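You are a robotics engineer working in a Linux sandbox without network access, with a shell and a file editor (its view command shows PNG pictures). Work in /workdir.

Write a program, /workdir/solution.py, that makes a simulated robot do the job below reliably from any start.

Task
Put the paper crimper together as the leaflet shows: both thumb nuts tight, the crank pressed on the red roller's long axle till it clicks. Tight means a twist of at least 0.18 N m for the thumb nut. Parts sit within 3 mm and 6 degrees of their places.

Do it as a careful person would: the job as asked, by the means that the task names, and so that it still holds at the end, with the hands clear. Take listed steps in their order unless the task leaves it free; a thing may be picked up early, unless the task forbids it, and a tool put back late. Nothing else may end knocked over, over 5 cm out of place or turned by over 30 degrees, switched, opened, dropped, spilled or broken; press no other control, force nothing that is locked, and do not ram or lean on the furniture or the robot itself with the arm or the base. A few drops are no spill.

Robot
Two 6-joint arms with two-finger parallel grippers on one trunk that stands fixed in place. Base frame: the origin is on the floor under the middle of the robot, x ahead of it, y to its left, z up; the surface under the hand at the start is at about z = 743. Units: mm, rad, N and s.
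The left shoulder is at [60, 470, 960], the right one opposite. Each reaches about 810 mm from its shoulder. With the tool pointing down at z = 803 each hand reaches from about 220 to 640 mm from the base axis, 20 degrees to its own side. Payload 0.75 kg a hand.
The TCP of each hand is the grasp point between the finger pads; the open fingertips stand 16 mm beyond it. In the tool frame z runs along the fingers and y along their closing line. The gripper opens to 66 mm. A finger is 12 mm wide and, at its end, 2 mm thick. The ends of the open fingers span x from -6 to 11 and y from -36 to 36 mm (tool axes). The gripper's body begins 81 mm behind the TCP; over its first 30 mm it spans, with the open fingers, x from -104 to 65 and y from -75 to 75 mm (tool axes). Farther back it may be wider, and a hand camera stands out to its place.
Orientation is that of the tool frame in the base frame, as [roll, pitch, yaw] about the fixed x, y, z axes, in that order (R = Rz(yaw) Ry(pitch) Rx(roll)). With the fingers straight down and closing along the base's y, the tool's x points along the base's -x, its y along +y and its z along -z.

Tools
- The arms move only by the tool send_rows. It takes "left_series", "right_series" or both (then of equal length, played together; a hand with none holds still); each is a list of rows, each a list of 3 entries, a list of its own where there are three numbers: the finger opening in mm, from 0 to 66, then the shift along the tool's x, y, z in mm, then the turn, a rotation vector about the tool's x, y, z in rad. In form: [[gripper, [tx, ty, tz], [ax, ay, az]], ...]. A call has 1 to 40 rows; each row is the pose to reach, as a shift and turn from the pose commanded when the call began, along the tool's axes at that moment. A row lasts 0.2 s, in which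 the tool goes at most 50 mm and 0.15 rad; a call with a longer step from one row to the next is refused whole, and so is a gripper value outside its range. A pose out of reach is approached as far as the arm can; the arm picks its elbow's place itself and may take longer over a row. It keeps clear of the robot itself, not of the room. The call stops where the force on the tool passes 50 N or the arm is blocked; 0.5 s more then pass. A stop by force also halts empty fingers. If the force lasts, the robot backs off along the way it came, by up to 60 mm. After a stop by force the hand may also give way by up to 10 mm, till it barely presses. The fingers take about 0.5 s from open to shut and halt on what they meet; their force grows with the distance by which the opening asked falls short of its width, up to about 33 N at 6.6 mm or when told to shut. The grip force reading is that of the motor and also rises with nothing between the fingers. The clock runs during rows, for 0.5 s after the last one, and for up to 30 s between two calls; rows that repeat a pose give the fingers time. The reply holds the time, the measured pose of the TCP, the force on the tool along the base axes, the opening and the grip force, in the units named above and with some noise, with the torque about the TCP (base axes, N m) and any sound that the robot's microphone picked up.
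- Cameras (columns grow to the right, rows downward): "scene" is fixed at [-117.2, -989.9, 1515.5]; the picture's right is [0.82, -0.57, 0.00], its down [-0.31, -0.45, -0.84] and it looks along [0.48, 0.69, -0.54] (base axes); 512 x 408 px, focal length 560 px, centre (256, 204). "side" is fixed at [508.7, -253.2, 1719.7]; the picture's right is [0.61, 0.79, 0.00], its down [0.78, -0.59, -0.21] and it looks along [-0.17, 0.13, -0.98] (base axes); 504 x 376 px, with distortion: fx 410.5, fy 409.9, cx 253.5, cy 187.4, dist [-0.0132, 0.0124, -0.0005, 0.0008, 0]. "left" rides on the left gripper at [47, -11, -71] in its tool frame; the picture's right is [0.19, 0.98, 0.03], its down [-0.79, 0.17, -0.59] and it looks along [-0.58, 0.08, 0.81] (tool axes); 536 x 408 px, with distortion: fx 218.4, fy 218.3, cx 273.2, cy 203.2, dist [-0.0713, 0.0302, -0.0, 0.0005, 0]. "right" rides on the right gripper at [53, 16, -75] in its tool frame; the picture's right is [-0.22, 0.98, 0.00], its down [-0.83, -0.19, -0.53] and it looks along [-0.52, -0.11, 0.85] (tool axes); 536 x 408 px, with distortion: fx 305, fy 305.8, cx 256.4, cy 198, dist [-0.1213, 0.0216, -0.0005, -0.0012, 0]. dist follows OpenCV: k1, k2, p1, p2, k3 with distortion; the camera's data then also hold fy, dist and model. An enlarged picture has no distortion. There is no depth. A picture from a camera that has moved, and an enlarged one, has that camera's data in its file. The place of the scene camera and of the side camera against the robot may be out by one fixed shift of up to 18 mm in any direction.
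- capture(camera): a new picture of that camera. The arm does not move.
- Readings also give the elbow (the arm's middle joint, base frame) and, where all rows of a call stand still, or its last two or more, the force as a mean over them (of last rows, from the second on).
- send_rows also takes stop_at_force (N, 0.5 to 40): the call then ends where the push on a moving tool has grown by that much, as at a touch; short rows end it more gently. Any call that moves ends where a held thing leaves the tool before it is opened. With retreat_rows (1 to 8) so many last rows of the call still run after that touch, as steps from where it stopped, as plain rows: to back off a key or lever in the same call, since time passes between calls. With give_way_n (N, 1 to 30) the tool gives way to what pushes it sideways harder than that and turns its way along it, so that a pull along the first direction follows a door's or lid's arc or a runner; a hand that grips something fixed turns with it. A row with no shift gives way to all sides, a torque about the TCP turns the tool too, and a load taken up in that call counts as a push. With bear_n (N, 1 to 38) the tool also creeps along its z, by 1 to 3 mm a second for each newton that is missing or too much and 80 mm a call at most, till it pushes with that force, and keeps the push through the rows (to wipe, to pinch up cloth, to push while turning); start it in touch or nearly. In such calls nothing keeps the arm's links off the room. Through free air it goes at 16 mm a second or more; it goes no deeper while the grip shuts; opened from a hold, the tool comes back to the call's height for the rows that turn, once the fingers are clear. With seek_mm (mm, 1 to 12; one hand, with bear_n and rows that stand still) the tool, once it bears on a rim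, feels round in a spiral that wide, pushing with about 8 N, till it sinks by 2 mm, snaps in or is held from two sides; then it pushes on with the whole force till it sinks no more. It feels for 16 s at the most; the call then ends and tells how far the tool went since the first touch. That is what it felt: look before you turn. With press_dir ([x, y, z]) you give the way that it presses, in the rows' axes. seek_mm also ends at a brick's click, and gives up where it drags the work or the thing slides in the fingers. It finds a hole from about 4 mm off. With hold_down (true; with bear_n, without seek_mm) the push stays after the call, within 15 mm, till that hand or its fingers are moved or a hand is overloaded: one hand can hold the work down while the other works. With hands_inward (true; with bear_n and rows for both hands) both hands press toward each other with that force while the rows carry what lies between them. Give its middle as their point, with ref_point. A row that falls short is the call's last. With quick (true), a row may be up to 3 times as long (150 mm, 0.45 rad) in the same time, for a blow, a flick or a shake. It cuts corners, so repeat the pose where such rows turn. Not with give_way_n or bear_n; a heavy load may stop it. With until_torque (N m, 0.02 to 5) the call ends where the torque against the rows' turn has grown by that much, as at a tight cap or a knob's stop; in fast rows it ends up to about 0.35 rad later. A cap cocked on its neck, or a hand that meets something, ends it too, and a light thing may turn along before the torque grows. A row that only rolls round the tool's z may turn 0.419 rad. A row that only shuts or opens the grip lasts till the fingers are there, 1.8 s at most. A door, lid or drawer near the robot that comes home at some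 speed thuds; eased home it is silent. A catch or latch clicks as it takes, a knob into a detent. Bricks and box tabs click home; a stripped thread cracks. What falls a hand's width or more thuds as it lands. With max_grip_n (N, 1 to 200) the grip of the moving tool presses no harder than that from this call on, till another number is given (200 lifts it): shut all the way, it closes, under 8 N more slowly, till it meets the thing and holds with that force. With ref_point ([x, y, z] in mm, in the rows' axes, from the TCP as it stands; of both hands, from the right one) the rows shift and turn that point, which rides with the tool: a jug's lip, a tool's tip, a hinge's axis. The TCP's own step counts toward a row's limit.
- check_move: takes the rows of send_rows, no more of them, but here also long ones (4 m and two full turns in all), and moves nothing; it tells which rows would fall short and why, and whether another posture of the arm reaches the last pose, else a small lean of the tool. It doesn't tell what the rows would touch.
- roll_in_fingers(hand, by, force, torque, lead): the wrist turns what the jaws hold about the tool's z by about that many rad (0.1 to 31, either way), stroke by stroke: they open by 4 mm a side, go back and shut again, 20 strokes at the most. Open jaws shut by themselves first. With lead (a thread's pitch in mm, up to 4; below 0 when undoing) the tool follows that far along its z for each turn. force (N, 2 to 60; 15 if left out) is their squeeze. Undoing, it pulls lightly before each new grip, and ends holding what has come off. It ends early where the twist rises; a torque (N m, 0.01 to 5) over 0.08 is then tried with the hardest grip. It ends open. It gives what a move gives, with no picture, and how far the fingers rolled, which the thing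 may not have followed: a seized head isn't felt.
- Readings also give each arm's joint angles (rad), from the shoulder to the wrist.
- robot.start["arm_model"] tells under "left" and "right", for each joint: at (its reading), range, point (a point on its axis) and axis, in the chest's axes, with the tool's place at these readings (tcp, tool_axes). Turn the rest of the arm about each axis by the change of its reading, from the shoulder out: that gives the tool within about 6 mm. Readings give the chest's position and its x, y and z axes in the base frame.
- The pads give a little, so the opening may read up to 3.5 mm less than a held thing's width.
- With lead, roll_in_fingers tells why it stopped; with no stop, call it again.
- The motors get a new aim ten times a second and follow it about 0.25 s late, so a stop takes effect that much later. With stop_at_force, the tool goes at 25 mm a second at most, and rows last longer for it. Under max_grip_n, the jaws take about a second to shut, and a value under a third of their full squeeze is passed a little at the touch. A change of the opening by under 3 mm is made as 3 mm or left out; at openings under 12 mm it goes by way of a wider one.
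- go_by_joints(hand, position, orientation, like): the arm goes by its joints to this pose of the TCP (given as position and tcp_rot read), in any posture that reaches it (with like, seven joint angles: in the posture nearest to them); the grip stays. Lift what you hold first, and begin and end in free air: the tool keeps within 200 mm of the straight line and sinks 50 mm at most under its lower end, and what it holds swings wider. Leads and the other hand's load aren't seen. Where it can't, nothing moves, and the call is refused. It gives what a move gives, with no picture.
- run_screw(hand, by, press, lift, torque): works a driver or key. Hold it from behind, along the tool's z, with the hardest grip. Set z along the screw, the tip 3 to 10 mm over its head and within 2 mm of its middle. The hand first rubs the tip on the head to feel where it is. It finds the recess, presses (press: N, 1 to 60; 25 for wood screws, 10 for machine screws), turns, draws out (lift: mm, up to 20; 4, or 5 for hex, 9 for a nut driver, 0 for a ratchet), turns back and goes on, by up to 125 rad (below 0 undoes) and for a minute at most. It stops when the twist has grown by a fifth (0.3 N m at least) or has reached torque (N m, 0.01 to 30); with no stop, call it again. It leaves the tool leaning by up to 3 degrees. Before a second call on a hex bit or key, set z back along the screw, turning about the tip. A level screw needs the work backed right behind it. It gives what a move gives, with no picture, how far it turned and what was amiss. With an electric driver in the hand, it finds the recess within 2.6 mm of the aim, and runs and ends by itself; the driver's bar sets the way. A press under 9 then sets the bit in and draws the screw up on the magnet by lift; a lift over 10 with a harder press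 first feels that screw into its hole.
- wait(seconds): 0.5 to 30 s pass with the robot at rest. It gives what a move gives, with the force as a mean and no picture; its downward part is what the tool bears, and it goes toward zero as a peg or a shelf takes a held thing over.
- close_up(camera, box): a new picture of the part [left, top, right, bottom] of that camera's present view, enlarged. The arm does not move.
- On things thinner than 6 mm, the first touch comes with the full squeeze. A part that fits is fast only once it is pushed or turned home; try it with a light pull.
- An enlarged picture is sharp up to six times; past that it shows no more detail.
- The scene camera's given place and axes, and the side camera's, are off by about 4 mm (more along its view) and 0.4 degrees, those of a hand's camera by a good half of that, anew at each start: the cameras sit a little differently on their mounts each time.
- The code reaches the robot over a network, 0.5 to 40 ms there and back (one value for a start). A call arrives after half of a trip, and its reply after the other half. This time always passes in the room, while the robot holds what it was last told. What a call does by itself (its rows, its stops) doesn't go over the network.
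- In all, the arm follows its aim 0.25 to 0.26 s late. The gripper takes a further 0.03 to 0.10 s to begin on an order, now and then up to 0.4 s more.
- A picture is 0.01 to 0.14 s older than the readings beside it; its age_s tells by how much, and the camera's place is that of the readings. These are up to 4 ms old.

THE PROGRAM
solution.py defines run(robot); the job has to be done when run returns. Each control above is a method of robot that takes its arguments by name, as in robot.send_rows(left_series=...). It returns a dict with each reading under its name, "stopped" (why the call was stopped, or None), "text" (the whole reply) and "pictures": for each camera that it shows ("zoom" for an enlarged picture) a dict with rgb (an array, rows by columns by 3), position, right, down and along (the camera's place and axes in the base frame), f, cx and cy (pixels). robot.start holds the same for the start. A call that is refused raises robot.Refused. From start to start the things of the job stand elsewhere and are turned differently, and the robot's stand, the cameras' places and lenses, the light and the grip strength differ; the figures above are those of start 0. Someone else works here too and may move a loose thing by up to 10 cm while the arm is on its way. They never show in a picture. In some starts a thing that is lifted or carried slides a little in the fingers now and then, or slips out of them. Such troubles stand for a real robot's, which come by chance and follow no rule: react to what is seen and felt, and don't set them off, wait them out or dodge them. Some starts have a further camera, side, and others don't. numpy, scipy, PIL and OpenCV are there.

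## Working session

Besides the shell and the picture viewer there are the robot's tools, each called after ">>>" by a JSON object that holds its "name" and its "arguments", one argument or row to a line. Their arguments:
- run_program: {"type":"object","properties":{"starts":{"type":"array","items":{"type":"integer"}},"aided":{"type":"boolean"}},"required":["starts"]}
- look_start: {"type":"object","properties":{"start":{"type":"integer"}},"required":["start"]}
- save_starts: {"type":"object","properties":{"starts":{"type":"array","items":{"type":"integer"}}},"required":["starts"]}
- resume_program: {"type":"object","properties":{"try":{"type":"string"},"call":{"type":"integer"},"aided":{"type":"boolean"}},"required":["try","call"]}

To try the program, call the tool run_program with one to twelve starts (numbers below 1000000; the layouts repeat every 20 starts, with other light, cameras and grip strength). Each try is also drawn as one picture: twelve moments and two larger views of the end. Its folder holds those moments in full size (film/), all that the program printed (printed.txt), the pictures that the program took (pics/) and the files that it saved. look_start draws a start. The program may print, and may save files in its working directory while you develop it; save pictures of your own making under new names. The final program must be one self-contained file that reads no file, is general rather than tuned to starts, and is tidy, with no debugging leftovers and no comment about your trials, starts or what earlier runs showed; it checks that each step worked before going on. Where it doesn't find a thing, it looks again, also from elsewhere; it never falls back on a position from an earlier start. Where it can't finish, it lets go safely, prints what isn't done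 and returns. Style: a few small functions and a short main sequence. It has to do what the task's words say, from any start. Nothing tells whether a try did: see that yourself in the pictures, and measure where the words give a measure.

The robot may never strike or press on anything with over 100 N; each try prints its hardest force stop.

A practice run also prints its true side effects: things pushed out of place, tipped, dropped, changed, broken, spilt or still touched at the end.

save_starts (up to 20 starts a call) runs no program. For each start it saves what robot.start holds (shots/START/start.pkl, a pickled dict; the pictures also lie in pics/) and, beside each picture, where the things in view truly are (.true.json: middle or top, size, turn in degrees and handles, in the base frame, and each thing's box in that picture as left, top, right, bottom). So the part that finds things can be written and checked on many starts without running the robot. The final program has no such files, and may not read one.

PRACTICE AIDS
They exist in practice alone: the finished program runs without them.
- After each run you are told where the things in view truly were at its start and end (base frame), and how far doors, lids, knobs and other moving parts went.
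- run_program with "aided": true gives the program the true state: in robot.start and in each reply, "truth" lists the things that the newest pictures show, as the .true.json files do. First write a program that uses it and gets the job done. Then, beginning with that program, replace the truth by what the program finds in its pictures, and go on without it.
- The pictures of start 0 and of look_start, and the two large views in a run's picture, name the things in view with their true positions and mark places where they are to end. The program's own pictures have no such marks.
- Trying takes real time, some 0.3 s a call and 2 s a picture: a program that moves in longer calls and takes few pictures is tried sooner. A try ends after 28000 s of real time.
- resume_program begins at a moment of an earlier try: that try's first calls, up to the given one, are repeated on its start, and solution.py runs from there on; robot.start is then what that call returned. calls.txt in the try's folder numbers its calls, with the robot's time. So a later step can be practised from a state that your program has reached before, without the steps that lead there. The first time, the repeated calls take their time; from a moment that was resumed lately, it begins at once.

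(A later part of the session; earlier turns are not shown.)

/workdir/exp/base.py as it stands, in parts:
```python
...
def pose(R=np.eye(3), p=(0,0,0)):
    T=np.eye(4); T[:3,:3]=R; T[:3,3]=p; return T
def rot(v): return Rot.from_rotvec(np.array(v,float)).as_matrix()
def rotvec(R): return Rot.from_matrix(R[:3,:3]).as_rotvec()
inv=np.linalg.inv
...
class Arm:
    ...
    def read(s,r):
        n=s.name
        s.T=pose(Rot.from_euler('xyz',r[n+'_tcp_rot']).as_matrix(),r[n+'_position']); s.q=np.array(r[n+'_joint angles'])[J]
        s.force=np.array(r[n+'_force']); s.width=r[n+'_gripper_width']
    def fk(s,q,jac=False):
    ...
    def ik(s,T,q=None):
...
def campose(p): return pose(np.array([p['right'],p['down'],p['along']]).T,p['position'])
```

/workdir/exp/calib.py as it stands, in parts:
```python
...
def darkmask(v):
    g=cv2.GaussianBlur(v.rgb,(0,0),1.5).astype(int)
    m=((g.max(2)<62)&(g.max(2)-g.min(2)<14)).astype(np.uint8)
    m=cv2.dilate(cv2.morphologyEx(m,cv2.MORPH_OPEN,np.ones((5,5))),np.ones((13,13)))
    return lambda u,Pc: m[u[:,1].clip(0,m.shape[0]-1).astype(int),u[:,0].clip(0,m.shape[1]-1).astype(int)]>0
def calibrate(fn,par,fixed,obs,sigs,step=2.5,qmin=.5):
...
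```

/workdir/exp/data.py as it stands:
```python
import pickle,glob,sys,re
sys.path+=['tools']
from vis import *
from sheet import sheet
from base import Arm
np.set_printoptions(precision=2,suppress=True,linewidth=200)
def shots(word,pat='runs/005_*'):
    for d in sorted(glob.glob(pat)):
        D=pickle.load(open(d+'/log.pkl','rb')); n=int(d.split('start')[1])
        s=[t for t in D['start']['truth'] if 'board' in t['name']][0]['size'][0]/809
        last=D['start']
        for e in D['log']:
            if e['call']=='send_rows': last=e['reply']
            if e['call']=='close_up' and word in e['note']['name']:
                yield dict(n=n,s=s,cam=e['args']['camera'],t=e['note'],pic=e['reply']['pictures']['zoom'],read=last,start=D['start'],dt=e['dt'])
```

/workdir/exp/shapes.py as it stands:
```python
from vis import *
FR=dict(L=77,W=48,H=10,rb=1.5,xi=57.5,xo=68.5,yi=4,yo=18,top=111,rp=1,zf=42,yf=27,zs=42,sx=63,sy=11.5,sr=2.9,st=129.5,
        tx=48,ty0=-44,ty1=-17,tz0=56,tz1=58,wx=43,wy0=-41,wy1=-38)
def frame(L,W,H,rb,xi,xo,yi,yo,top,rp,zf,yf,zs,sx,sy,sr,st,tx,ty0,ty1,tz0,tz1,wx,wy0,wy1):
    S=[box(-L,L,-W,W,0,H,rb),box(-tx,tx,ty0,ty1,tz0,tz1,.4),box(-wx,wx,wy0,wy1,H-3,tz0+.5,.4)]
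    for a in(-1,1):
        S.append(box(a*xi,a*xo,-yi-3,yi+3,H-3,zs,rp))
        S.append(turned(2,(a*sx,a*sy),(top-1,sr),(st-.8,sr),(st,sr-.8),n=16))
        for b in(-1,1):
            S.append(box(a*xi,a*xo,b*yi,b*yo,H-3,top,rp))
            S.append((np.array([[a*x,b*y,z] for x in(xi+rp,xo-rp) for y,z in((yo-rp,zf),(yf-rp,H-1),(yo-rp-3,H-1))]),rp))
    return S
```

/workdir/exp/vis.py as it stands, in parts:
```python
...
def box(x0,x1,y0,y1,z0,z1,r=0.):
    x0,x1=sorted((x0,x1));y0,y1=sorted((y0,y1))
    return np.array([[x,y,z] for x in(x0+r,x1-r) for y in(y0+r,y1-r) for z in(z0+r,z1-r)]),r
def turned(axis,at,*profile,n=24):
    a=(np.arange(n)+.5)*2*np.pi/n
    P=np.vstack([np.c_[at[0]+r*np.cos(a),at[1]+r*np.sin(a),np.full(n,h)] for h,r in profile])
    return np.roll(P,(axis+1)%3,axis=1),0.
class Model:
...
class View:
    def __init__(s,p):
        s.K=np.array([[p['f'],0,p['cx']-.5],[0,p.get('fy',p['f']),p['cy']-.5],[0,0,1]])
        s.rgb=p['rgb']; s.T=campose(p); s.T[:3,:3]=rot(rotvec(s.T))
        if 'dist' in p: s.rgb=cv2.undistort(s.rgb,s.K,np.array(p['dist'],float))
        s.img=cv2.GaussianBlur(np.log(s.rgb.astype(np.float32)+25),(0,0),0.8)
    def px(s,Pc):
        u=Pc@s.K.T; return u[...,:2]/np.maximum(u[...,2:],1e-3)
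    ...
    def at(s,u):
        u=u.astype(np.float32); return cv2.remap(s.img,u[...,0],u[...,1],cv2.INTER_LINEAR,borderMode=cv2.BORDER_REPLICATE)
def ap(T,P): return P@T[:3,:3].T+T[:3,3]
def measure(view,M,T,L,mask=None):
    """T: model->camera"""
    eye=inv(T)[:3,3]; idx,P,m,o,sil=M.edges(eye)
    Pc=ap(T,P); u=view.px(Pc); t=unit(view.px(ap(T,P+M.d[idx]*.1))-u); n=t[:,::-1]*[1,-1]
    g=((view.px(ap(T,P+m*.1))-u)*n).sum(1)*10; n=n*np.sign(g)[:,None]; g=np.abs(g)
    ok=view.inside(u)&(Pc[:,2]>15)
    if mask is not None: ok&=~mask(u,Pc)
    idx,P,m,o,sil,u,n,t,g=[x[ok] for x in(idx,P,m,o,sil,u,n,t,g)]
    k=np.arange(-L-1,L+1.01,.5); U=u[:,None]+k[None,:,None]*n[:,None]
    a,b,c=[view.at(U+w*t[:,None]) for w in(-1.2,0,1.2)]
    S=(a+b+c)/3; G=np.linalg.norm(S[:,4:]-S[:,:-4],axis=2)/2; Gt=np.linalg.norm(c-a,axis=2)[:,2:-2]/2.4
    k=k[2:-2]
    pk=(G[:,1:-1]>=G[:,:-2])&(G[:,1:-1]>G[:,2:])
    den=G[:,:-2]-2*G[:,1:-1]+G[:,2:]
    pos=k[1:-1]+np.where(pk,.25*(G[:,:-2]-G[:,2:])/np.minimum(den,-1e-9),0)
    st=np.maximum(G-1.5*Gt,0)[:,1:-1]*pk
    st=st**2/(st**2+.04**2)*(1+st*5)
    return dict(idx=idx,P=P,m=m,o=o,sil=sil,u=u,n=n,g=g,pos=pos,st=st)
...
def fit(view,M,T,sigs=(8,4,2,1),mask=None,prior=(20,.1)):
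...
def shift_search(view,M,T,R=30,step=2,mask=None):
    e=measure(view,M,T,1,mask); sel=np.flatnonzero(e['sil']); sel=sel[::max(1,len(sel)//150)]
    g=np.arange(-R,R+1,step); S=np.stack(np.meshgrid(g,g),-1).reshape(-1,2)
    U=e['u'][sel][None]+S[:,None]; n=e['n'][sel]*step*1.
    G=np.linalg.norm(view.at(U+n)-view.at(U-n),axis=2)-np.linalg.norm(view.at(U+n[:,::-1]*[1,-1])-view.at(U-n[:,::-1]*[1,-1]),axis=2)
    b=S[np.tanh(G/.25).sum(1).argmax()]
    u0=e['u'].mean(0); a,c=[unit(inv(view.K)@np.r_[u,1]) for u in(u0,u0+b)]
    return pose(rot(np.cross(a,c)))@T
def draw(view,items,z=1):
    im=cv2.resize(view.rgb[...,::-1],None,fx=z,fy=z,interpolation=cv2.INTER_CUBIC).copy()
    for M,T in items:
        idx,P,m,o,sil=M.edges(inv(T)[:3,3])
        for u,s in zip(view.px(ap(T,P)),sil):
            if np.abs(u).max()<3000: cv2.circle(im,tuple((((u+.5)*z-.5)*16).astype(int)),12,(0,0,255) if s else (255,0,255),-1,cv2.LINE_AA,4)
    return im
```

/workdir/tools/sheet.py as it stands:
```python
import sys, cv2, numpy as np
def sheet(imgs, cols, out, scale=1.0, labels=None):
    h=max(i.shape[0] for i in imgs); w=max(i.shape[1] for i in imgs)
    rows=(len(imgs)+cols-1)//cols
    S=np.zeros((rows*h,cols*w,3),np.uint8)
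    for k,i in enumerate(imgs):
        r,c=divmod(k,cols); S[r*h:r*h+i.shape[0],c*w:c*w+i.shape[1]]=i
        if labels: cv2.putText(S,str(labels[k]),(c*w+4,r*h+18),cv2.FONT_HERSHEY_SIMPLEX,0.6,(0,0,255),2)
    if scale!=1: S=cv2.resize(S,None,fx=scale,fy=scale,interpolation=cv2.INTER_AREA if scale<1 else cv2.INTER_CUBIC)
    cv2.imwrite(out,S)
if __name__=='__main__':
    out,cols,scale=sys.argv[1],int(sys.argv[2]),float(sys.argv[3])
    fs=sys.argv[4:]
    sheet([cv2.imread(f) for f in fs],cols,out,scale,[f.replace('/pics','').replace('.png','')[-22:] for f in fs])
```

View /workdir/view/a.png

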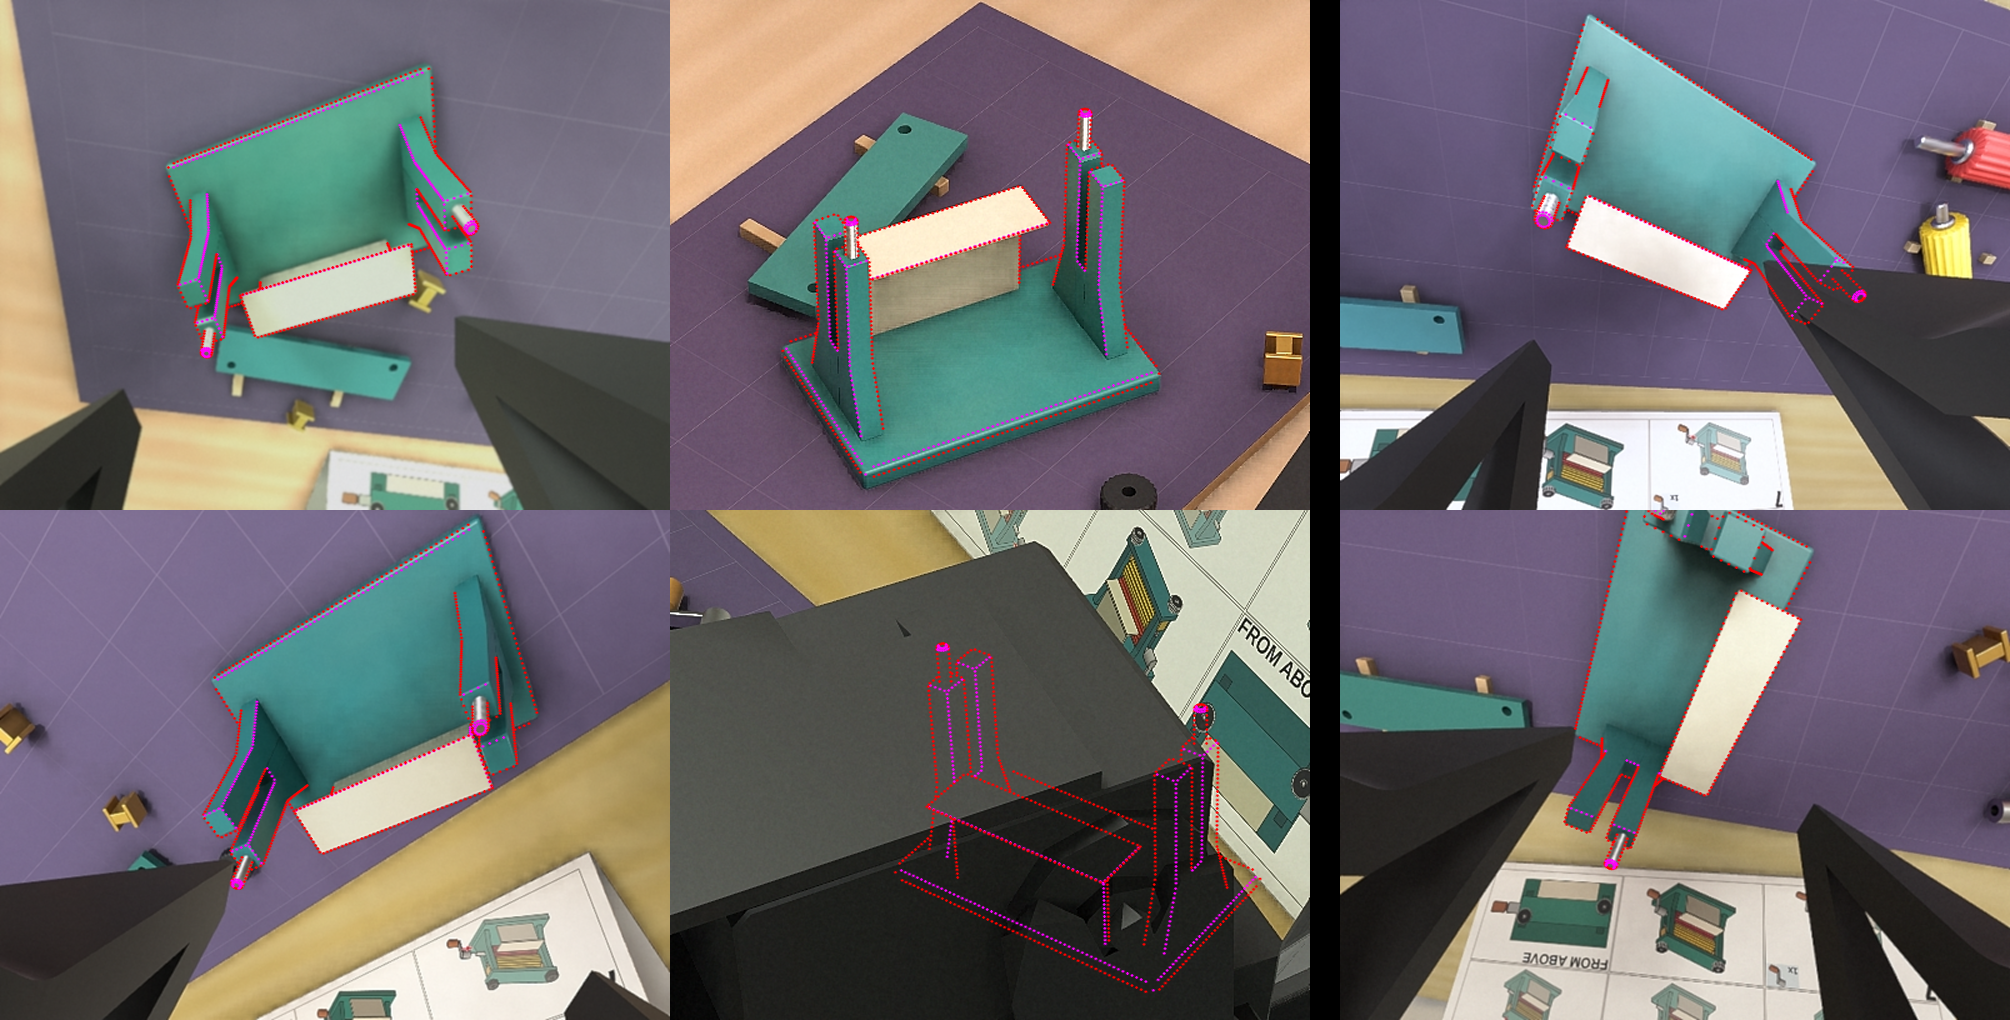

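```bash
cd /workdir && python3 - <<'E'
s=open('exp/vis.py').read()
s=s.replace("s.img=cv2.GaussianBlur(np.log(s.rgb.astype(np.float32)+25),(0,0),0.8)","s.img=cv2.GaussianBlur(s.rgb.astype(np.float32)+25,(0,0),0.8)")
s=s.replace("st=np.maximum(G-1.5*Gt,0)[:,1:-1]*pk","st=np.maximum(G-1.5*Gt,0)[:,1:-1]*pk/S[:,3:-3].mean(2)")
s=s.replace("    b=S[np.tanh(G/.25)","    G/=view.at(U).mean(2)\n    b=S[np.tanh(G/.25)")
open('exp/vis.py','w').write(s)
E
cat >> exp/shapes.py <<'E'
FR.update({'L': 77, 'W': 48.1, 'H': 12, 'rb': 1.5, 'xi': 57.8, 'xo': 69.3, 'yi': 4.2, 'yo': 17.7, 'top': 108.5, 'rp': 0.8, 'zf': 46, 'yf': 29, 'zs': 46.5, 'sx': 63.6, 'sy': 11.52, 'sr': 2.85, 'st': 129.5, 'tx': 50.2, 'ty0': -48.2, 'ty1': -18, 'tz0': 61, 'tz1': 63.5, 'wx': 43.4, 'wy0': -38.3, 'wy1': -35.02})
BL=dict(a=8.7,b=6.1,w=9,z0=5,z1=23.5,h=3.7,zt=22,r=.7)
def block(a,b,w,z0,z1,h,zt,r):
    return [box(b,a,-w,w,z0,z1,r),box(-b,-a,-w,w,z0,z1,r),box(-b-.2,b+.2,-h,h,0,zt,r)]
NU=dict(R=12.3,z0=4,z1=13.5,c=.8,rc=8,rh=3)
def nut(R,z0,z1,c,rc,rh):
    return [turned(2,(0,0),(z0,R),(z1,R)),turned(2,(0,0),(0,rc),(z0+1,rc))]
RO=dict(R=14.2,L=52,L2=54,R2=11,rc=6,Lc=56.5,ra=3.6,La=72,Lb=90)
def roller(R,L,L2,R2,rc,Lc,ra,La,Lb):
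    return [turned(0,(0,0),(-L2,R2),(-L,R),(L,R),(L2,R2)),turned(0,(0,0),(-Lc,rc),(Lc,rc),n=16),turned(0,(0,0),(-La,ra),(Lb,ra),n=16)]
BR=dict(L=75,W=19.3,H=7.7)
def bridge(L,W,H): return [box(-L,L,-W,W,0,H)]
CR=dict(R=8.65,L=19,a0=15.5,aw=5,k=33,rn=5.5,kn=21.5,k0=24,k1=45,k2=48,rk=8.6,rk2=6)
def crank(R,L,a0,aw,k,rn,kn,k0,k1,k2,rk,rk2):
    return [turned(0,(0,0),(0,R),(L,R)),box(a0,L,3,k,-aw,aw,.4),turned(0,(k,0),(a0,rn),(k0,rn),n=16),turned(0,(k,0),(kn,rn),(k0,rk),(k1,rk),(k2,rk2))]
E
cat > exp/t3.py <<'E'
from calib import *
from shapes import *
M=Model(frame(**FR)); obs=[]
for a in shots('frame'):
    v=View(a['pic']); t=a['t']; T=inv(v.T)@pose(rot([0,0,np.radians(t['yaw'])]),t['centre'][:2]+[t['foot_top_z'][0]]); T[:3,3]/=a['s']
    mk=darkmask(v); T=shift_search(v,M,T,72,3,mk); T,q,r=fit(v,M,T,(6,6,4,4),mk)
    obs.append(dict(v=v,T=T,mask=mk,a=a))
M=calibrate(frame,FR,['L','st','rb'],obs,(3,3,2,2,1.5,1.5,1,1,1))
for o in obs:
    a=o['a'];t=a['t']
    if o['q']<.6: continue
    T=o['T'].copy(); T[:3,3]*=a['s']; C=pose(rot([0,0,np.radians(t['yaw'])]),t['centre'][:2]+[t['foot_top_z'][0]])@inv(T)
    if a['cam']=='scene': print(a['n'],'scene',np.degrees(rotvec(C@inv(o['v'].T))),ap(C@inv(o['v'].T),np.array(t['centre']))-t['centre']);continue
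    class R: start=a['start']
    A=Arm(R,a['cam']); A.read(a['read']); E=C@inv(o['v'].T)
    az=np.arctan2(*(A.T[:2,3]-A.pts[1][:2])[::-1]); Z=rot([0,0,-az])
    print(a['n'],a['cam'],'q',A.q,'rot',Z@np.degrees(rotvec(E)),'tcp',Z@((E@A.T)[:3,3]-A.T[:3,3]))
E
time python3 exp/t3.py 2>&1 | sed 's/np.float64//g'
```

```text
3 [0.89 0.99] 1.21 34 36
3 [0.87 0.96] 0.72 34 36
2 [0.85 0.68] 0.32 33 36
2 [0.85 0.65] 0.22 33 36
1.5 [0.86 0.56] 0.39 33 36
1.5 [0.84 0.56] 0.25 33 36
1 [0.85 0.5 ] 0.3 33 36
1 [0.84 0.48] 0.1 33 36
1 [0.84 0.48] 0.04 33 36
{'L': 77, 'W': 47.82, 'H': 10.96, 'rb': 1.5, 'xi': 57.88, 'xo': 69.13, 'yi': 4.37, 'yo': 17.6, 'top': 108.82, 'rp': 0.11, 'zf': 47.95, 'yf': 28.9, 'zs': 48.01, 'sx': 63.39, 'sy': 11.45, 'sr': 2.73, 'st': 129.5, 'tx': 50.22, 'ty0': -48.2, 'ty1': -18.0, 'tz0': 62.91, 'tz1': 63.71, 'wx': 43.27, 'wy0': -38.46, 'wy1': -34.96}
Traceback (most recent call last):
  File "/workdir/exp/t3.py", line 8, in <module>
    M=calibrate(frame,FR,['L','st','rb'],obs,(3,3,2,2,1.5,1.5,1,1,1))
  File "/workdir/exp/calib.py", line 26, in calibrate
    print(par); return Model(fn(**par),step)
                       ~~~~~^^^^^^^^^^^^^^^^
  File "/workdir/exp/vis.py", line 16, in __init__
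    H=ConvexHull(V); eq=H.equations
  File "scipy/spatial/_qhull.pyx", line 2492, in scipy.spatial._qhull.ConvexHull.__init__
  File "scipy/spatial/_qhull.pyx", line 356, in scipy.spatial._qhull._Qhull.__init__
scipy.spatial._qhull.QhullError: QH6154 Qhull precision error: Initial simplex is flat (facet 1 is coplanar with the interior point)

While executing:  | qhull i Qt
Options selected for Qhull 2020.2.r 2020/08/31:
  run-id 1006977150  incidence  Qtriangulate  _pre-merge  _zero-centrum
  _max-width 1e+02  Error-roundoff 8.8e-14  _one-merge 6.1e-13
  _near-inside 3.1e-12  Visible-distance 1.8e-13  U-max-coplanar 1.8e-13
  Width-outside 3.5e-13  _wide-facet 1.1e-12  _maxoutside 7e-13

The input to qhull appears to be less than 3 dimensional, or a
computation has overflowed.

Qhull could not construct a clearly convex simplex from points:
- p1(v4):   -50   -48    63
- p2(v3):   -50   -18    63
- p4(v2):    50   -48    63
- p0(v1):   -50   -48    63

The center point is coplanar with a facet, or a vertex is coplanar
with a neighboring facet.  The maximum round off error for
computing distances is 8.8e-14.  The center point, facets and distances
to the center point are as follows:

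center point   -24.91   -40.45    63.31

facet p2 p4 p0 distance= -7.1e-15
facet p1 p4 p0 distance= -7.4
facet p1 p2 p0 distance=  -25
facet p1 p2 p4 distance= -7.1e-15

These points either have a maximum or minimum x-coordinate, or
they maximize the determinant for k coordinates.  Trial points
are first selected from points that maximize a coordinate.

The min and max coordinates for each dimension are:
  0:    -49.82     49.82  difference= 99.64
  1:     -47.8  -2.225e-308  difference= 47.8
  2:     63.31     63.31  difference= 7.105e-15

If the input should be full dimensional, you have several options that
may determine an initial simplex:
  - use 'QJ'  to joggle the input and make it full dimensional
  - use 'QbB' to scale the points to the unit cube
  - use 'QR0' to randomly rotate the input for different maximum points
  - use 'Qs'  to search all points for the initial simplex
  - use 'En'  to specify a maximum roundoff error less than 8.8e-14.
  - trace execution with 'T3' to see the determinant for each point.

If the input is lower dimensional:
  - use 'QJ' to joggle the input and make it full dimensional
  - use 'Qbk:0Bk:0' to delete coordinate k from the input.  You should
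    pick the coordinate with the least range.  The hull will have the
    correct topology.
  - determine the flat containing the points, rotate the points
    into a coordinate plane, and delete the other coordinates.
  - add one or more points to make the input full dimensional.

real	0m8.316s
user	0m8.628s
sys	0m0.156s
```

```bash
cd /workdir && sed -i 's/tz0,tz1,.4)/tz0,tz1)/; s/tz0+.5,.4)/tz0+.5)/; s/-aw,aw,.4)/-aw,aw)/' exp/shapes.py && echo "FR.update(rp=0,rb=0,tz0=62,tz1=63.7,zs=48,zf=48,H=11);BL['r']=0" >> exp/shapes.py && sed -i "s/\['L','st','rb'\]/['sx','st','rb','rp']/" exp/t3.py && sed -i "s/'sx': 63.6/'sx': 63.55/" exp/shapes.py && python3 exp/t3.py 2>&1 | tail -36
```

```text
1 [0.84 0.51] 0.21 32 36
1 [0.84 0.49] 0.08 32 36
1 [0.84 0.48] 0.04 32 36
{'L': 76.87, 'W': 47.67, 'H': 10.22, 'rb': 0, 'xi': 58.03, 'xo': 69.26, 'yi': 4.41, 'yo': 17.61, 'top': 108.65, 'rp': 0, 'zf': 47.68, 'yf': 29.09, 'zs': 47.78, 'sx': 63.55, 'sy': 11.46, 'sr': 2.7, 'st': 129.5, 'tx': 50.28, 'ty0': -48.25, 'ty1': -18.1, 'tz0': 62.84, 'tz1': 63.37, 'wx': 43.28, 'wy0': -38.49, 'wy1': -35.16}
20 scene [ 0.11 -0.01 -0.24] [ 7.28 11.96  9.57]
20 right q [ 0.23 -0.34  2.04  0.01  1.27 -0.04] rot [0.79 2.78 0.91] tcp [5.58 0.69 2.87]
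20 right q [ 0.3  -0.19  1.79 -0.    1.53  0.61] rot [1.17 1.62 0.87] tcp [ 2.83 -1.45  1.17]
21 left q [ 0.92  0.6   1.   -0.    1.51 -0.02] rot [ 0.88 -1.03  0.41] tcp [ 3.9  -3.6  -2.38]
21 left q [ 0.95  0.5   1.15 -0.    1.44  0.79] rot [ 0.89 -1.2   0.44] tcp [ 2.76 -3.12 -2.73]
22 scene [-0.04  0.09  0.6 ] [-6.85 -5.54  9.76]
22 right q [ 0.71  0.19  1.41 -0.    1.62  0.18] rot [-6.11  0.51  3.96] tcp [ 2.57 -2.79 -1.39]
25 scene [-0.19  0.56 -0.39] [ -0.24 -10.12  12.19]
25 right q [ 0.73  0.53  1.06  0.    1.5  -0.03] rot [-2.1   1.15  1.83] tcp [-1.62 -5.33 -0.42]
25 right q [0.73 0.53 1.26 0.   1.26 0.52] rot [-2.13  1.3   2.22] tcp [-1.69 -4.13 -1.24]
26 scene [ 0.09  0.08 -0.4 ] [1.41 0.92 8.58]
26 right q [ 0.74  0.29  1.33 -0.01  1.39 -0.02] rot [-1.31 -2.68 -1.28] tcp [-1.51  9.35  4.52]
26 right q [ 0.74  0.58  0.91 -0.01  1.63 -1.55] rot [-1.09 -2.23 -1.47] tcp [-0.06  2.22  4.14]
27 scene [-0.01  0.13 -0.76] [ 4.91 -4.    3.89]
27 left q [ 0.72  0.68  0.66  0.01  1.58 -0.03] rot [-0.69 -1.73  0.65] tcp [ 3.17 -7.05  5.35]
27 left q [0.74 0.72 0.7  0.01 1.5  0.66] rot [-0.83 -1.72  0.71] tcp [ 6.   -6.59  4.99]
30 scene [-0.87  0.13 -0.53] [ -1.93 -11.93   0.44]
30 right q [ 0.65  0.72  0.87  0.01  1.42 -0.01] rot [ 1.64 -1.35 -0.91] tcp [2.07 2.69 4.71]
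30 right q [0.66 0.72 0.87 0.01 1.45 0.93] rot [ 1.61 -1.14 -0.99] tcp [1.32 0.51 4.37]
31 right q [ 0.73  0.61  0.81  0.01  1.44 -0.02] rot [ 2.25 -0.61  1.55] tcp [-0.18  0.44  2.73]
31 right q [0.77 0.78 0.68 0.01 1.41 1.3 ] rot [ 2.07 -0.63  1.34] tcp [-0.06 -1.14  2.31]
34 scene [-0.4  -0.18 -0.  ] [6.98 0.76 1.19]
34 left q [ 0.83  0.7   0.76  0.    1.55 -0.02] rot [0.85 1.84 0.34] tcp [-0.32  3.75 -3.5 ]
34 left q [0.84 0.8  0.73 0.   1.51 0.82] rot [0.82 1.55 0.46] tcp [-2.02  3.98 -4.06]
36 scene [ 0.18 -0.05  0.35] [ 5.48 -6.29  9.08]
36 right q [ 0.85  0.02  1.82  0.    1.18 -0.05] rot [-0.47 -2.93  1.68] tcp [4.04 7.11 2.86]
36 right q [ 0.97  0.21  1.34 -0.01  1.64  1.57] rot [-0.48 -2.78  1.31] tcp [6.08 4.46 1.31]
37 left q [ 0.82  0.55  1.13  0.01  1.32 -0.02] rot [-4.56 -1.71  0.27] tcp [ 3.02 -3.62  1.18]
37 left q [0.87 0.35 1.23 0.   1.37 1.08] rot [-4.81 -1.68 -0.19] tcp [ 1.08 -0.15  1.72]
38 scene [0.12 0.3  0.59] [ 7.93 -0.49 -3.87]
38 right q [ 0.79  0.65  0.92  0.01  1.42 -0.02] rot [ 1.43 -2.91 -1.83] tcp [2.48 4.73 3.7 ]
38 right q [0.83 0.53 1.07 0.   1.38 0.87] rot [ 1.53 -2.92 -1.87] tcp [1.79 3.72 4.21]
```

```bash
cd /workdir && echo "FR.update({'L': 76.87, 'W': 47.67, 'H': 10.5, 'xi': 58.03, 'xo': 69.26, 'yi': 4.41, 'yo': 17.61, 'top': 108.65, 'zf': 47.68, 'yf': 29.09, 'zs': 47.78, 'sx': 63.55, 'sy': 11.46, 'sr': 2.7, 'st': 129.5, 'tx': 50.28, 'ty0': -48.25, 'ty1': -18.1, 'tz0': 62.4, 'tz1': 63.6, 'wx': 43.28, 'wy0': -38.49, 'wy1': -35.16})" >> exp/shapes.py && cat > exp/t4.py <<'E'
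from calib import *
from shapes import *
from scipy.optimize import least_squares
M=Model(frame(**FR))
for run,name in(('runs/004_start8','right'),('runs/004_start3','left')):
    D=pickle.load(open(run+'/log.pkl','rb'))
    class R: start=D['start']
    A=Arm(R,name); t=D['start']['truth'][0]; s=[t for t in D['start']['truth'] if 'board' in t['name']][0]['size'][0]/809
    F=pose(rot([0,0,np.radians(t['yaw'])]),t['centre'][:2]+[t['foot_top_z'][0]]); O=[]
    for e in D['log'][:67]:
        if e['call']=='send_rows': A.read(e['reply']); dq=A.ik(A.T)-A.ik(e['note']['cmd'])
        if e['call']=='capture':
            v=View(e['reply']['pictures'][name]); T=inv(v.T)@F; T[:3,3]/=s
            mk=darkmask(v); T=shift_search(v,M,T,40,2,mk); T,q,r=fit(v,M,T,(4,4,2,2,1,1),mk); T[:3,3]*=s
            if q>.7: O.append((A.ik(A.T),inv(A.T)@v.T,F@inv(T),dq))
    def res(x,full=False):
        out=[]
        for q,X,C,dq in O:
            T,Jm,Ax,P=A.fk(q,True)
            coms=[(P[1]+P[2])/2,(P[2]+P[4])/2,P[4]+T[:3,:3]@[0,0,90]]; ms=[.8,1.1,.9]; first=[1,2,5]
            tau=np.array([sum(m*9.81e-3*np.cross(c-P[j],[0,0,-1])@Ax[j] for c,m,f in zip(coms,ms,first) if j<=f) for j in range(6)])
            G=pose(rot(x[6:9]),x[9:12])@A.fk(q+x[:6]+x[19:25]*tau+x[25:31]*np.sign(dq))
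            Cs=C.copy(); Cs[:3,3]=F[:3,3]+(C[:3,3]-F[:3,3])*(1+x[18])
            Ct=Cs@inv(X@pose(rot(x[12:15]),x[15:18])); E=Ct@inv(G)
            out.append(np.r_[ap(E,np.array(t['centre']))-t['centre'],np.degrees(rotvec(E))])
        out=np.array(out)
        return out if full else np.r_[(out/[.3,.3,.3,.1,.1,.1]).ravel(),x/sg]
    print(run,len(O))
    for label,sg in(('none',[1e-6]*31),('offs',[.05]*6+[1e-6]*2+[.01]+[1]*3+[.005]*3+[3]*3+[.002]+[1e-7]*12),('offs+base',[.05]*6+[1e-6]*2+[.01]+[20]*3+[.005]*3+[3]*3+[.002]+[1e-7]*12),('offs+grav',[.05]*6+[1e-6]*2+[.01]+[1]*3+[.005]*3+[3]*3+[.002]+[.02]*6+[1e-7]*6),('all',[.05]*6+[.02]*3+[20]*3+[.02]*3+[3]*3+[.02]+[.02]*6+[.01]*6)):
        sg=np.array(sg); x=least_squares(res,np.zeros(31),loss='soft_l1',x_scale=sg,max_nfev=15).x
        print(label,'mad',np.median(np.abs(res(x,True)),0)*1.48); print('    dq',np.degrees(x[:6]),'base',np.degrees(x[6:9]),x[9:12],'cam',np.degrees(x[12:15]),x[15:18],'s%',x[18]*100,'grav',np.degrees(x[19:25]),'lash',np.degrees(x[25:]))
E
python3 exp/t4.py
```

```text
runs/004_start8 32
none mad [1.76 2.16 2.54 0.5  0.67 2.05]
    dq [ 0. -0.  0.  0.  0. -0.] base [ 0. -0. -0.] [-0. -0.  0.] cam [ 0.  0. -0.] [-0. -0. -0.] s% -4.4590777089889705e-06 grav [ 0. -0.  0. -0. -0. -0.] lash [-0.  0.  0.  0. -0. -0.]
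offs mad [0.34 0.29 0.68 0.16 0.23 0.1 ]
    dq [ 0.18 -0.11 -0.05  0.03  0.31 -0.98] base [0.   0.   0.26] [ 0.22 -3.21 -0.33] cam [0.38 0.38 0.23] [-3.1   0.34 -1.78] s% -0.03976593248089633 grav [ 0. -0. -0.  0.  0.  0.] lash [ 0. -0.  0. -0.  0.  0.]
offs+base mad [0.32 0.28 0.68 0.15 0.22 0.1 ]
    dq [ 0.46 -0.11 -0.07  0.03  0.33 -0.93] base [0.   0.   0.03] [ 2.35 -3.36 -0.45] cam [0.37 0.38 0.23] [-3.    0.35 -1.78] s% -0.04883748811087104 grav [ 0. -0. -0.  0.  0.  0.] lash [ 0. -0.  0. -0.  0.  0.]
offs+grav mad [0.36 0.25 0.68 0.19 0.18 0.1 ]
    dq [ 0.19 -0.05  0.16  0.02  0.35 -0.99] base [0.   0.   0.24] [ 0.21 -3.27  0.53] cam [0.38 0.38 0.23] [-3.09 -0.17 -1.08] s% -0.037672447701866944 grav [-0.   -0.   -0.07  0.21  0.26 -0.  ] lash [ 0. -0.  0. -0.  0.  0.]
all mad [0.32 0.19 0.65 0.18 0.17 0.09]
    dq [ 0.36 -0.13  0.26 -0.04  0.33 -1.18] base [0.09 0.18 0.02] [-1.35 -1.19  1.45] cam [0.39 0.25 0.31] [-2.9  -0.02 -1.1 ] s% -0.06333607148643744 grav [ 0.   -0.   -0.09  0.11  0.32  0.  ] lash [ 0.    0.01  0.02 -0.03 -0.    0.03]
runs/004_start3 32
none mad [11.7  10.4   7.98  4.61  2.9   5.21]
    dq [ 0. -0. -0.  0. -0.  0.] base [ 0. -0. -0.] [-0. -0.  0.] cam [ 0.  0. -0.] [ 0.  0. -0.] s% -2.1421133359795555e-06 grav [-0. -0. -0.  0. -0. -0.] lash [ 0.  0. -0.  0.  0.  0.]
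offs mad [0.32 0.38 0.52 0.18 0.28 0.15]
    dq [-0.7  -0.15  0.26  3.85 -1.54  1.54] base [ 0.   -0.    0.34] [0.02 3.35 1.87] cam [0.24 0.11 0.04] [ 1.95  0.89 -1.9 ] s% -0.4161509799670885 grav [ 0.  0.  0. -0.  0.  0.] lash [ 0.  0. -0. -0.  0.  0.]
offs+base mad [0.39 0.38 0.46 0.2  0.27 0.18]
    dq [-0.79 -0.07  0.32  3.85 -1.71  1.75] base [0.   0.   0.04] [-1.27  5.08  4.22] cam [0.13 0.09 0.02] [ 1.69 -0.15 -1.86] s% -0.02628886198078105 grav [-0. -0.  0.  0.  0.  0.] lash [-0.  0. -0. -0.  0.  0.]
offs+grav mad [0.45 0.31 0.53 0.15 0.28 0.13]
    dq [-0.83 -0.81  0.24  3.83 -1.41  1.38] base [-0.    0.    0.38] [0.02 1.27 0.53] cam [0.28 0.11 0.03] [ 2.28  0.84 -2.61] s% -0.1554394358552727 grav [0.   0.04 0.06 0.18 0.16 0.  ] lash [ 0.  0. -0. -0.  0.  0.]
all mad [0.38 0.38 0.42 0.18 0.27 0.15]
    dq [-0.78 -0.22  0.    3.83 -1.5   1.3 ] base [-0.03  0.03  0.17] [-1.21  3.52  3.17] cam [ 0.23  0.35 -0.22] [ 1.23  0.24 -0.46] s% -0.6346875450646083 grav [-0.    0.01  0.06  0.12  0.15  0.  ] lash [ 0.01  0.02  0.05 -0.02  0.1   0.02]
```

```bash
cd /workdir && cat > exp/t5.py <<'E'
from calib import *
from shapes import *
Z=lambda a: rot([0,0,a])
def cands(t):
    n=t['name']; c=np.array(t['centre']); y=np.radians(t['yaw'])
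    if 'bearing' in n: return [(Z(y),[0,0,11.75])] if t['tilt']<45 else [(Z(a)@R,[0,0,11.75]) for a in np.arange(0,6.28,.3) for R in(rot([1.571,0,0]),rot([0,1.571,0]))]
    if 'nut' in n: return [(Z(0),[0,0,6.7])]
    if 'bridge' in n: return [(Z(y),[0,0,3.8])]
    if 'crank' in n: return [(Z(y+k*np.pi/2)@rot([f,0,0]),[24,16.5,0]) for k in range(4) for f in(0,np.pi)]
    return [(Z(a),[9 if 'red' in n else 0,0,0]) for a in np.arange(0,6.28 if 'red' in n else 3.14,.2)]
ims=[]; ALL={}
for word,fn,par,fixed,step in(('bearing',block,BL,['z1','r'],1.2),('nut',nut,NU,['c','rh','R'],1.5),('bridge',bridge,BR,['L'],2.5),('crank',crank,CR,['k2'],1.5),('red',roller,RO,['La'],2.5),('yellow',roller,{**RO,'Lb':72},['La'],2.5)):
    M=Model(fn(**par),step); obs=[]
    for a in shots(word):
        v=View(a['pic']); t=a['t']; mk=darkmask(v) if word!='nut' else None; best=None
        for R,c in cands(t):
            T=inv(v.T)@pose(R,t['centre']-R@c*a['s']); T[:3,3]/=a['s']
            try:
                T=shift_search(v,M,T,120,4,mk); T,q,r=fit(v,M,T,(6,4,3,2),mk,prior=(10,.1))
            except Exception as e: continue
            if best is None or q>best[0]: best=q,T
        if best and best[0]>.6: obs.append(dict(v=v,T=best[1],mask=mk,a=a))
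    print(word); M=calibrate(fn,par,fixed,obs,(4,3,3,2,2,1.5,1.5),step,.65)
    obs=[o for o in obs if o['q']>.65]; ALL[word]=[(o['a']['n'],o['a']['cam'],o['T']) for o in obs]
    print('range ratio',np.median([np.linalg.norm(ap(o['T'],(M.V.min(0)+M.V.max(0))/2))*o['a']['s']/np.linalg.norm(o['v'].T[:3,3]-o['a']['t']['centre']) for o in obs]))
    for o in obs[::len(obs)//4][:4]:
        im=draw(o['v'],[(M,o['T'])],3); u=o['v'].px(ap(o['T'],M.V))*3; c=(u.min(0)+u.max(0))/2; h=int(np.ptp(u,axis=0).max()*1.1)
        ims.append(cv2.resize(cv2.getRectSubPix(im,(h,h),tuple(c)),(330,330),interpolation=cv2.INTER_AREA))
sheet(ims,6,'view/a.png')
E
sed -i 's/astype(int)),12,/astype(int)),int(9*z),/' exp/vis.py; time python3 exp/t5.py 2>&1 | grep -v '^[234] '
```

```text
bearing
1.5 [0.84 0.55] 0.03 67 68
1.5 [0.83 0.54] 0.01 68 68
{'a': 8.84, 'b': 6.42, 'w': 8.45, 'z0': 5.86, 'z1': 23.5, 'h': 3.67, 'zt': 23.55, 'r': 0}
range ratio 1.004646019413629
nut
1.5 [0.81 0.84] 0.08 64 65
1.5 [0.81 0.85] 0.08 63 65
{'R': 12.3, 'z0': 3.29, 'z1': 13.38, 'c': 0.8, 'rc': 7.39, 'rh': 3}
range ratio 1.0126951242462485
bridge
1.5 [0.91 0.17] 0.18 34 35
1.5 [0.91 0.17] 0.03 34 35
{'L': 75, 'W': 19.33, 'H': 0.05}
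range ratio 0.9891449115778692
crank
1.5 [0.83 0.9 ] 0.16 31 32
1.5 [0.84 0.86] 0.1 31 32
{'R': 8.38, 'L': 19.88, 'a0': 17.09, 'aw': 4.58, 'k': 32.61, 'rn': 4.83, 'kn': 22.19, 'k0': 24.69, 'k1': 46.76, 'k2': 48, 'rk': 8.65, 'rk2': 5.04}
range ratio 0.9905190585940935
red
1.5 [0.87 0.65] 0.52 32 33
1.5 [0.87 0.62] 0.51 32 33
{'R': 15.28, 'L': 52.9, 'L2': 53.52, 'R2': 13.18, 'rc': 7.99, 'Lc': 54.18, 'ra': 1.51, 'La': 72, 'Lb': 91.51}
range ratio 1.010517342531667
yellow
1.5 [0.85 0.61] 0.32 32 33
1.5 [0.85 0.59] 0.54 32 33
{'R': 15.35, 'L': 52.82, 'L2': 53.22, 'R2': 13.03, 'rc': 7.31, 'Lc': 55.27, 'ra': 2.71, 'La': 72, 'Lb': 71.57}
range ratio 1.0070958935219125
real	2m18.784s
user	2m37.978s
sys	0m4.061s
```

View /workdir/view/a.png

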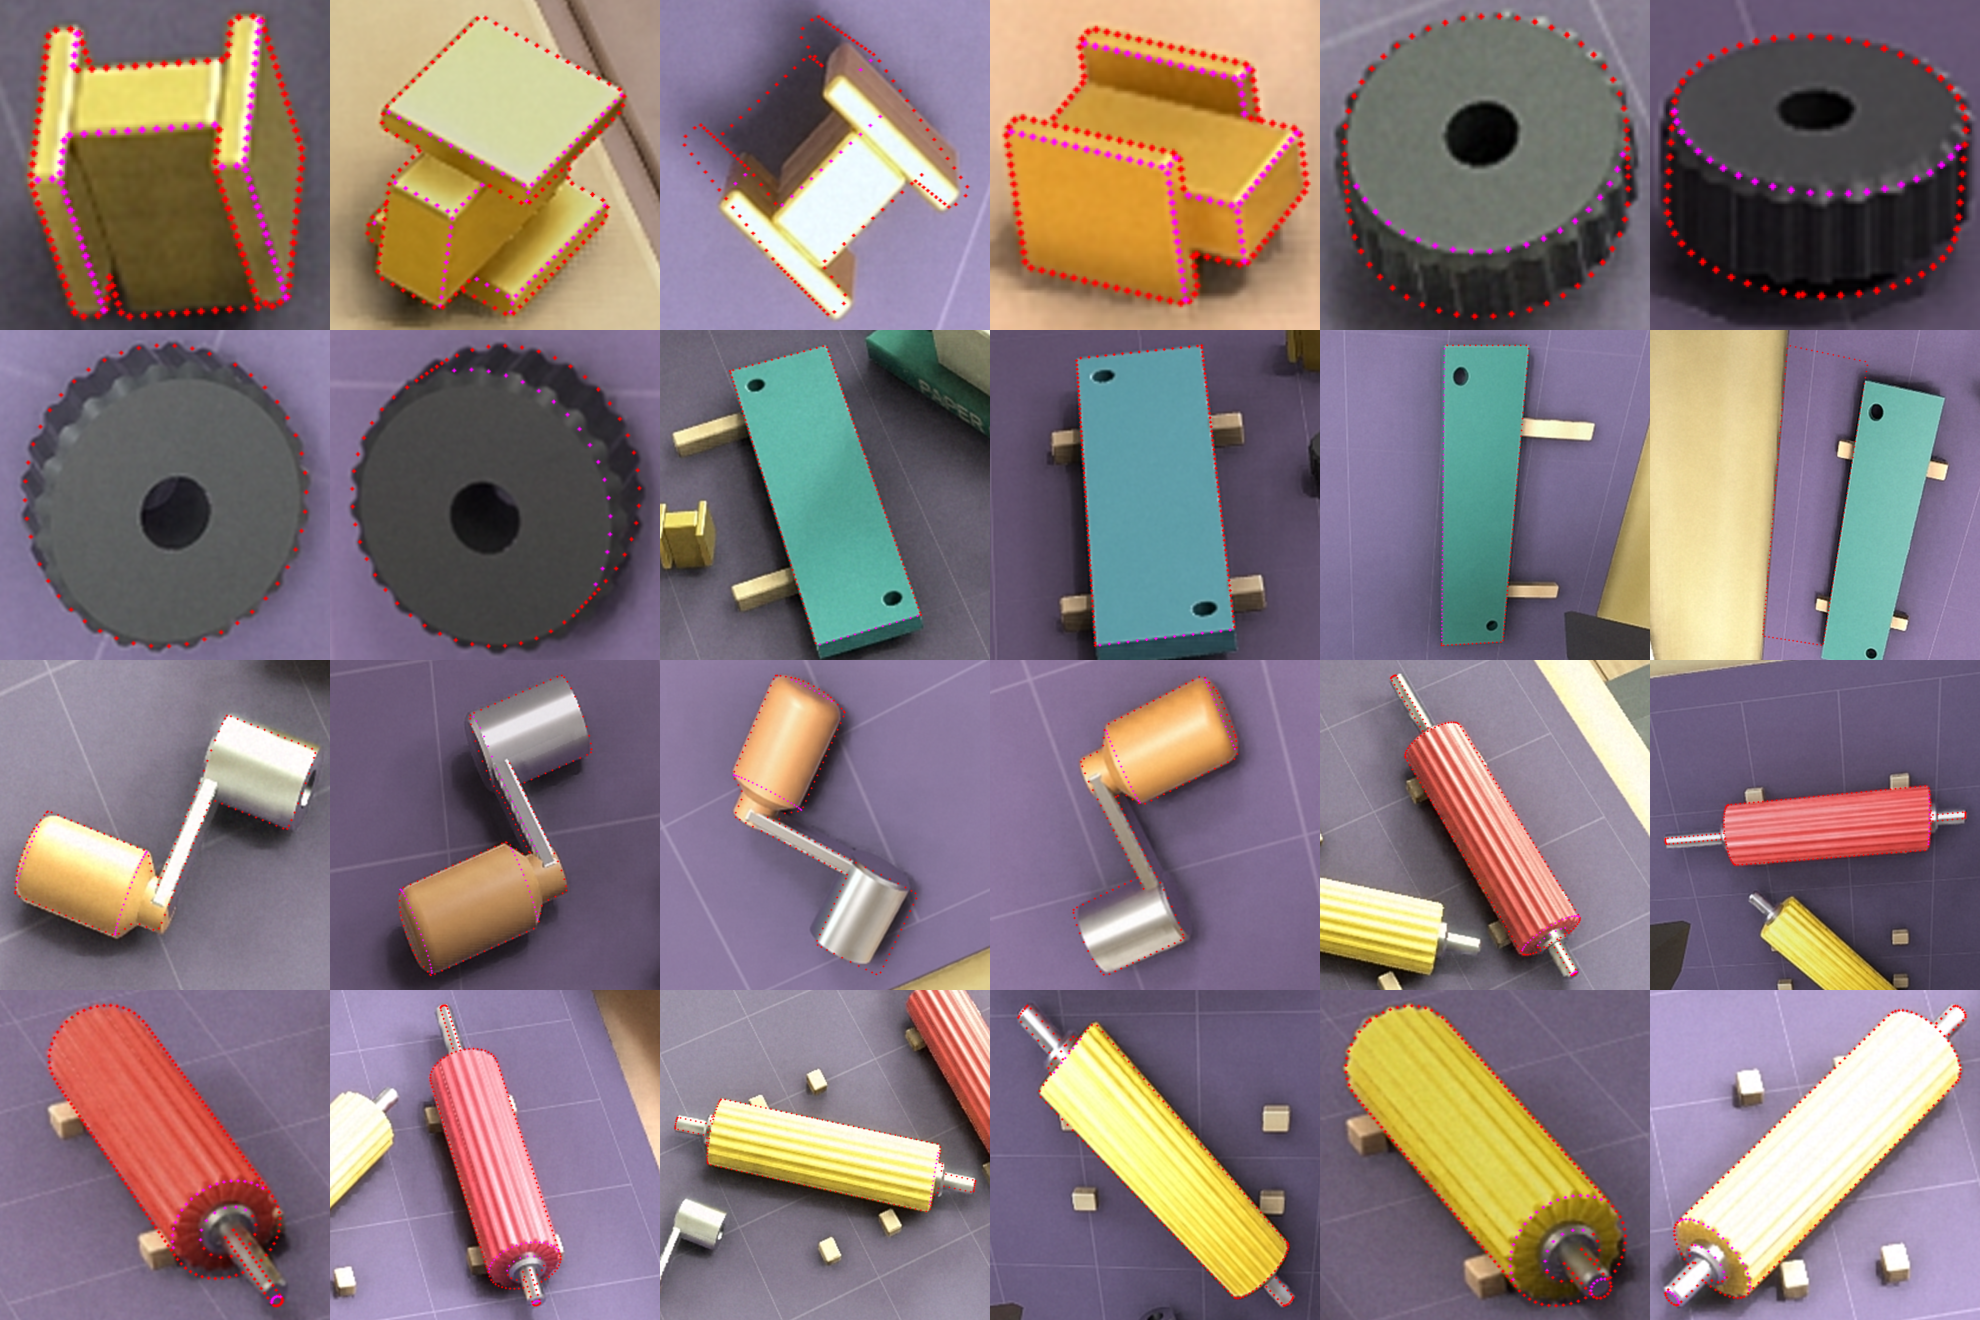

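```bash
cd /workdir && cat > exp/t6.py <<'E'
from data import *
import json
R={}
for s in range(20):
    T={}
    for f in glob.glob(f'shots/{s}/pics/*.true.json'):
        for t in json.load(open(f))['things']: T[t['name']]=t
    k=T['purple project board']['size'][0]/840
    for n,t in T.items():
        if 'size' in t: R.setdefault(n,[]).append(((np.array(t['size'])-.5)/k,(np.array(t['size'])+.5)/k))
    d=pickle.load(open(f'shots/{s}/start.pkl','rb'))
    X=[]
    for n in('left','right'):
        from scipy.spatial.transform import Rotation as Rot
        Tt=pose(Rot.from_euler('xyz',d[n+'_tcp_rot']).as_matrix(),d[n+'_position']); x=inv(Tt)@campose(d['pictures'][n]); X+=[x[:3,3].round(),x[:3,2]]
    if s<8: print(s,round(k,3),d['arm_model']['left']['point'][1],*X)
for n,v in R.items(): v=np.array(v); print(n,v[:,0].max(0),v[:,1].min(0))
ims=[]
for s,n in((7,'left'),(7,'right'),(1,'right'),(11,'right'),(4,'right'),(3,'right')):
    d=pickle.load(open(f'shots/{s}/start.pkl','rb')); v=View(d['pictures']['scene'])
    Tt=pose(Rot.from_euler('xyz',d[n+'_tcp_rot']).as_matrix(),d[n+'_position'])
    M=Model([box(-104,65,-75,75,-111,-81),box(-6,6,33,36,-4,16),box(-6,6,-33,-36,-4,16)],6); T=inv(v.T)@Tt
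    v.rgb=(255*(v.rgb/255)**.55).astype(np.uint8)
    im=draw(v,[(M,T)],3); c=v.px(ap(T,np.array([0,0,-90.])))*3
    ims.append(cv2.getRectSubPix(im,(560,520),tuple(c)))
sheet(ims,3,'view/a.png')
def ray(s,cam,u):
    v=View(pickle.load(open(f'shots/{s}/start.pkl','rb'))['pictures'][cam]); d=v.T[:3,:3]@inv(v.K)@np.r_[u,1]
    return [(v.T[:3,3]+d*(z-v.T[2,3])/d[2])[0].round() for z in(800,833,860)]
print(ray(1,'scene',(300,333)),ray(3,'scene',(330,250)),ray(9,'scene',(172,200)),ray(13,'scene',(122,200)),ray(0,'side',(250,105)),ray(4,'scene',(100,250)))
E
python3 exp/t6.py
```

```text
0 0.963 [60.0, 470.0, 0.0] [ 48. -11. -73.] [-0.58  0.08  0.81] [ 54.  16. -75.] [-0.52 -0.11  0.85]
1 0.932 [60.0, 470.0, 0.0] [ 46. -15. -70.] [-0.51  0.19  0.84] [ 55.  20. -74.] [-0.55 -0.19  0.81]
2 0.977 [60.0, 470.0, 0.0] [ 50. -16. -72.] [-0.51  0.12  0.85] [ 52.  20. -73.] [-0.54 -0.1   0.84]
3 0.94 [60.0, 470.0, 0.0] [ 49. -17. -76.] [-0.55  0.19  0.81] [ 46.   7. -69.] [-0.56 -0.13  0.82]
4 0.956 [60.0, 470.0, 0.0] [ 50. -15. -75.] [-0.61  0.18  0.77] [ 54.  14. -70.] [-0.49 -0.19  0.85]
5 0.944 [60.0, 470.0, 0.0] [ 53. -18. -74.] [-0.55  0.11  0.83] [ 48.  18. -73.] [-0.55 -0.17  0.81]
6 0.957 [60.0, 470.0, 0.0] [ 53. -18. -73.] [-0.58  0.13  0.8 ] [ 53.  16. -70.] [-0.55 -0.15  0.82]
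7 0.944 [60.0, 470.0, 0.0] [ 49. -17. -69.] [-0.54  0.08  0.84] [ 49.  14. -71.] [-0.5  -0.19  0.85]
crimper frame [160.03  99.9  134.55] [160.12 100.1  134.54]
red fluted roller [ 29.81  29.81 168.53] [ 30.04  30.04 168.51]
yellow fluted roller [ 29.81  29.81 149.07] [ 30.04  30.04 149.16]
bearing block [18.77 17.9  24.46] [18.84 18.1  24.53]
top bridge [156.03  39.98   7.97] [156.09  40.02   8.05]
thumb nut [25.96 25.96 13.97] [26.05 26.05 14.02]
hand crank [52.   17.9  49.98] [52.03 18.1  50.13]
purple project board [839.5  330.04  16.88] [840.5  329.96  17.07]
crimper leaflet [452.35 207.57 285.21] [424.54 195.36 268.05]
[np.float64(180.0), np.float64(156.0), np.float64(136.0)] [np.float64(175.0), np.float64(148.0), np.float64(126.0)] [np.float64(179.0), np.float64(181.0), np.float64(183.0)] [np.float64(157.0), np.float64(158.0), np.float64(160.0)] [np.float64(185.0), np.float64(197.0), np.float64(206.0)] [np.float64(156.0), np.float64(158.0), np.float64(161.0)]
```

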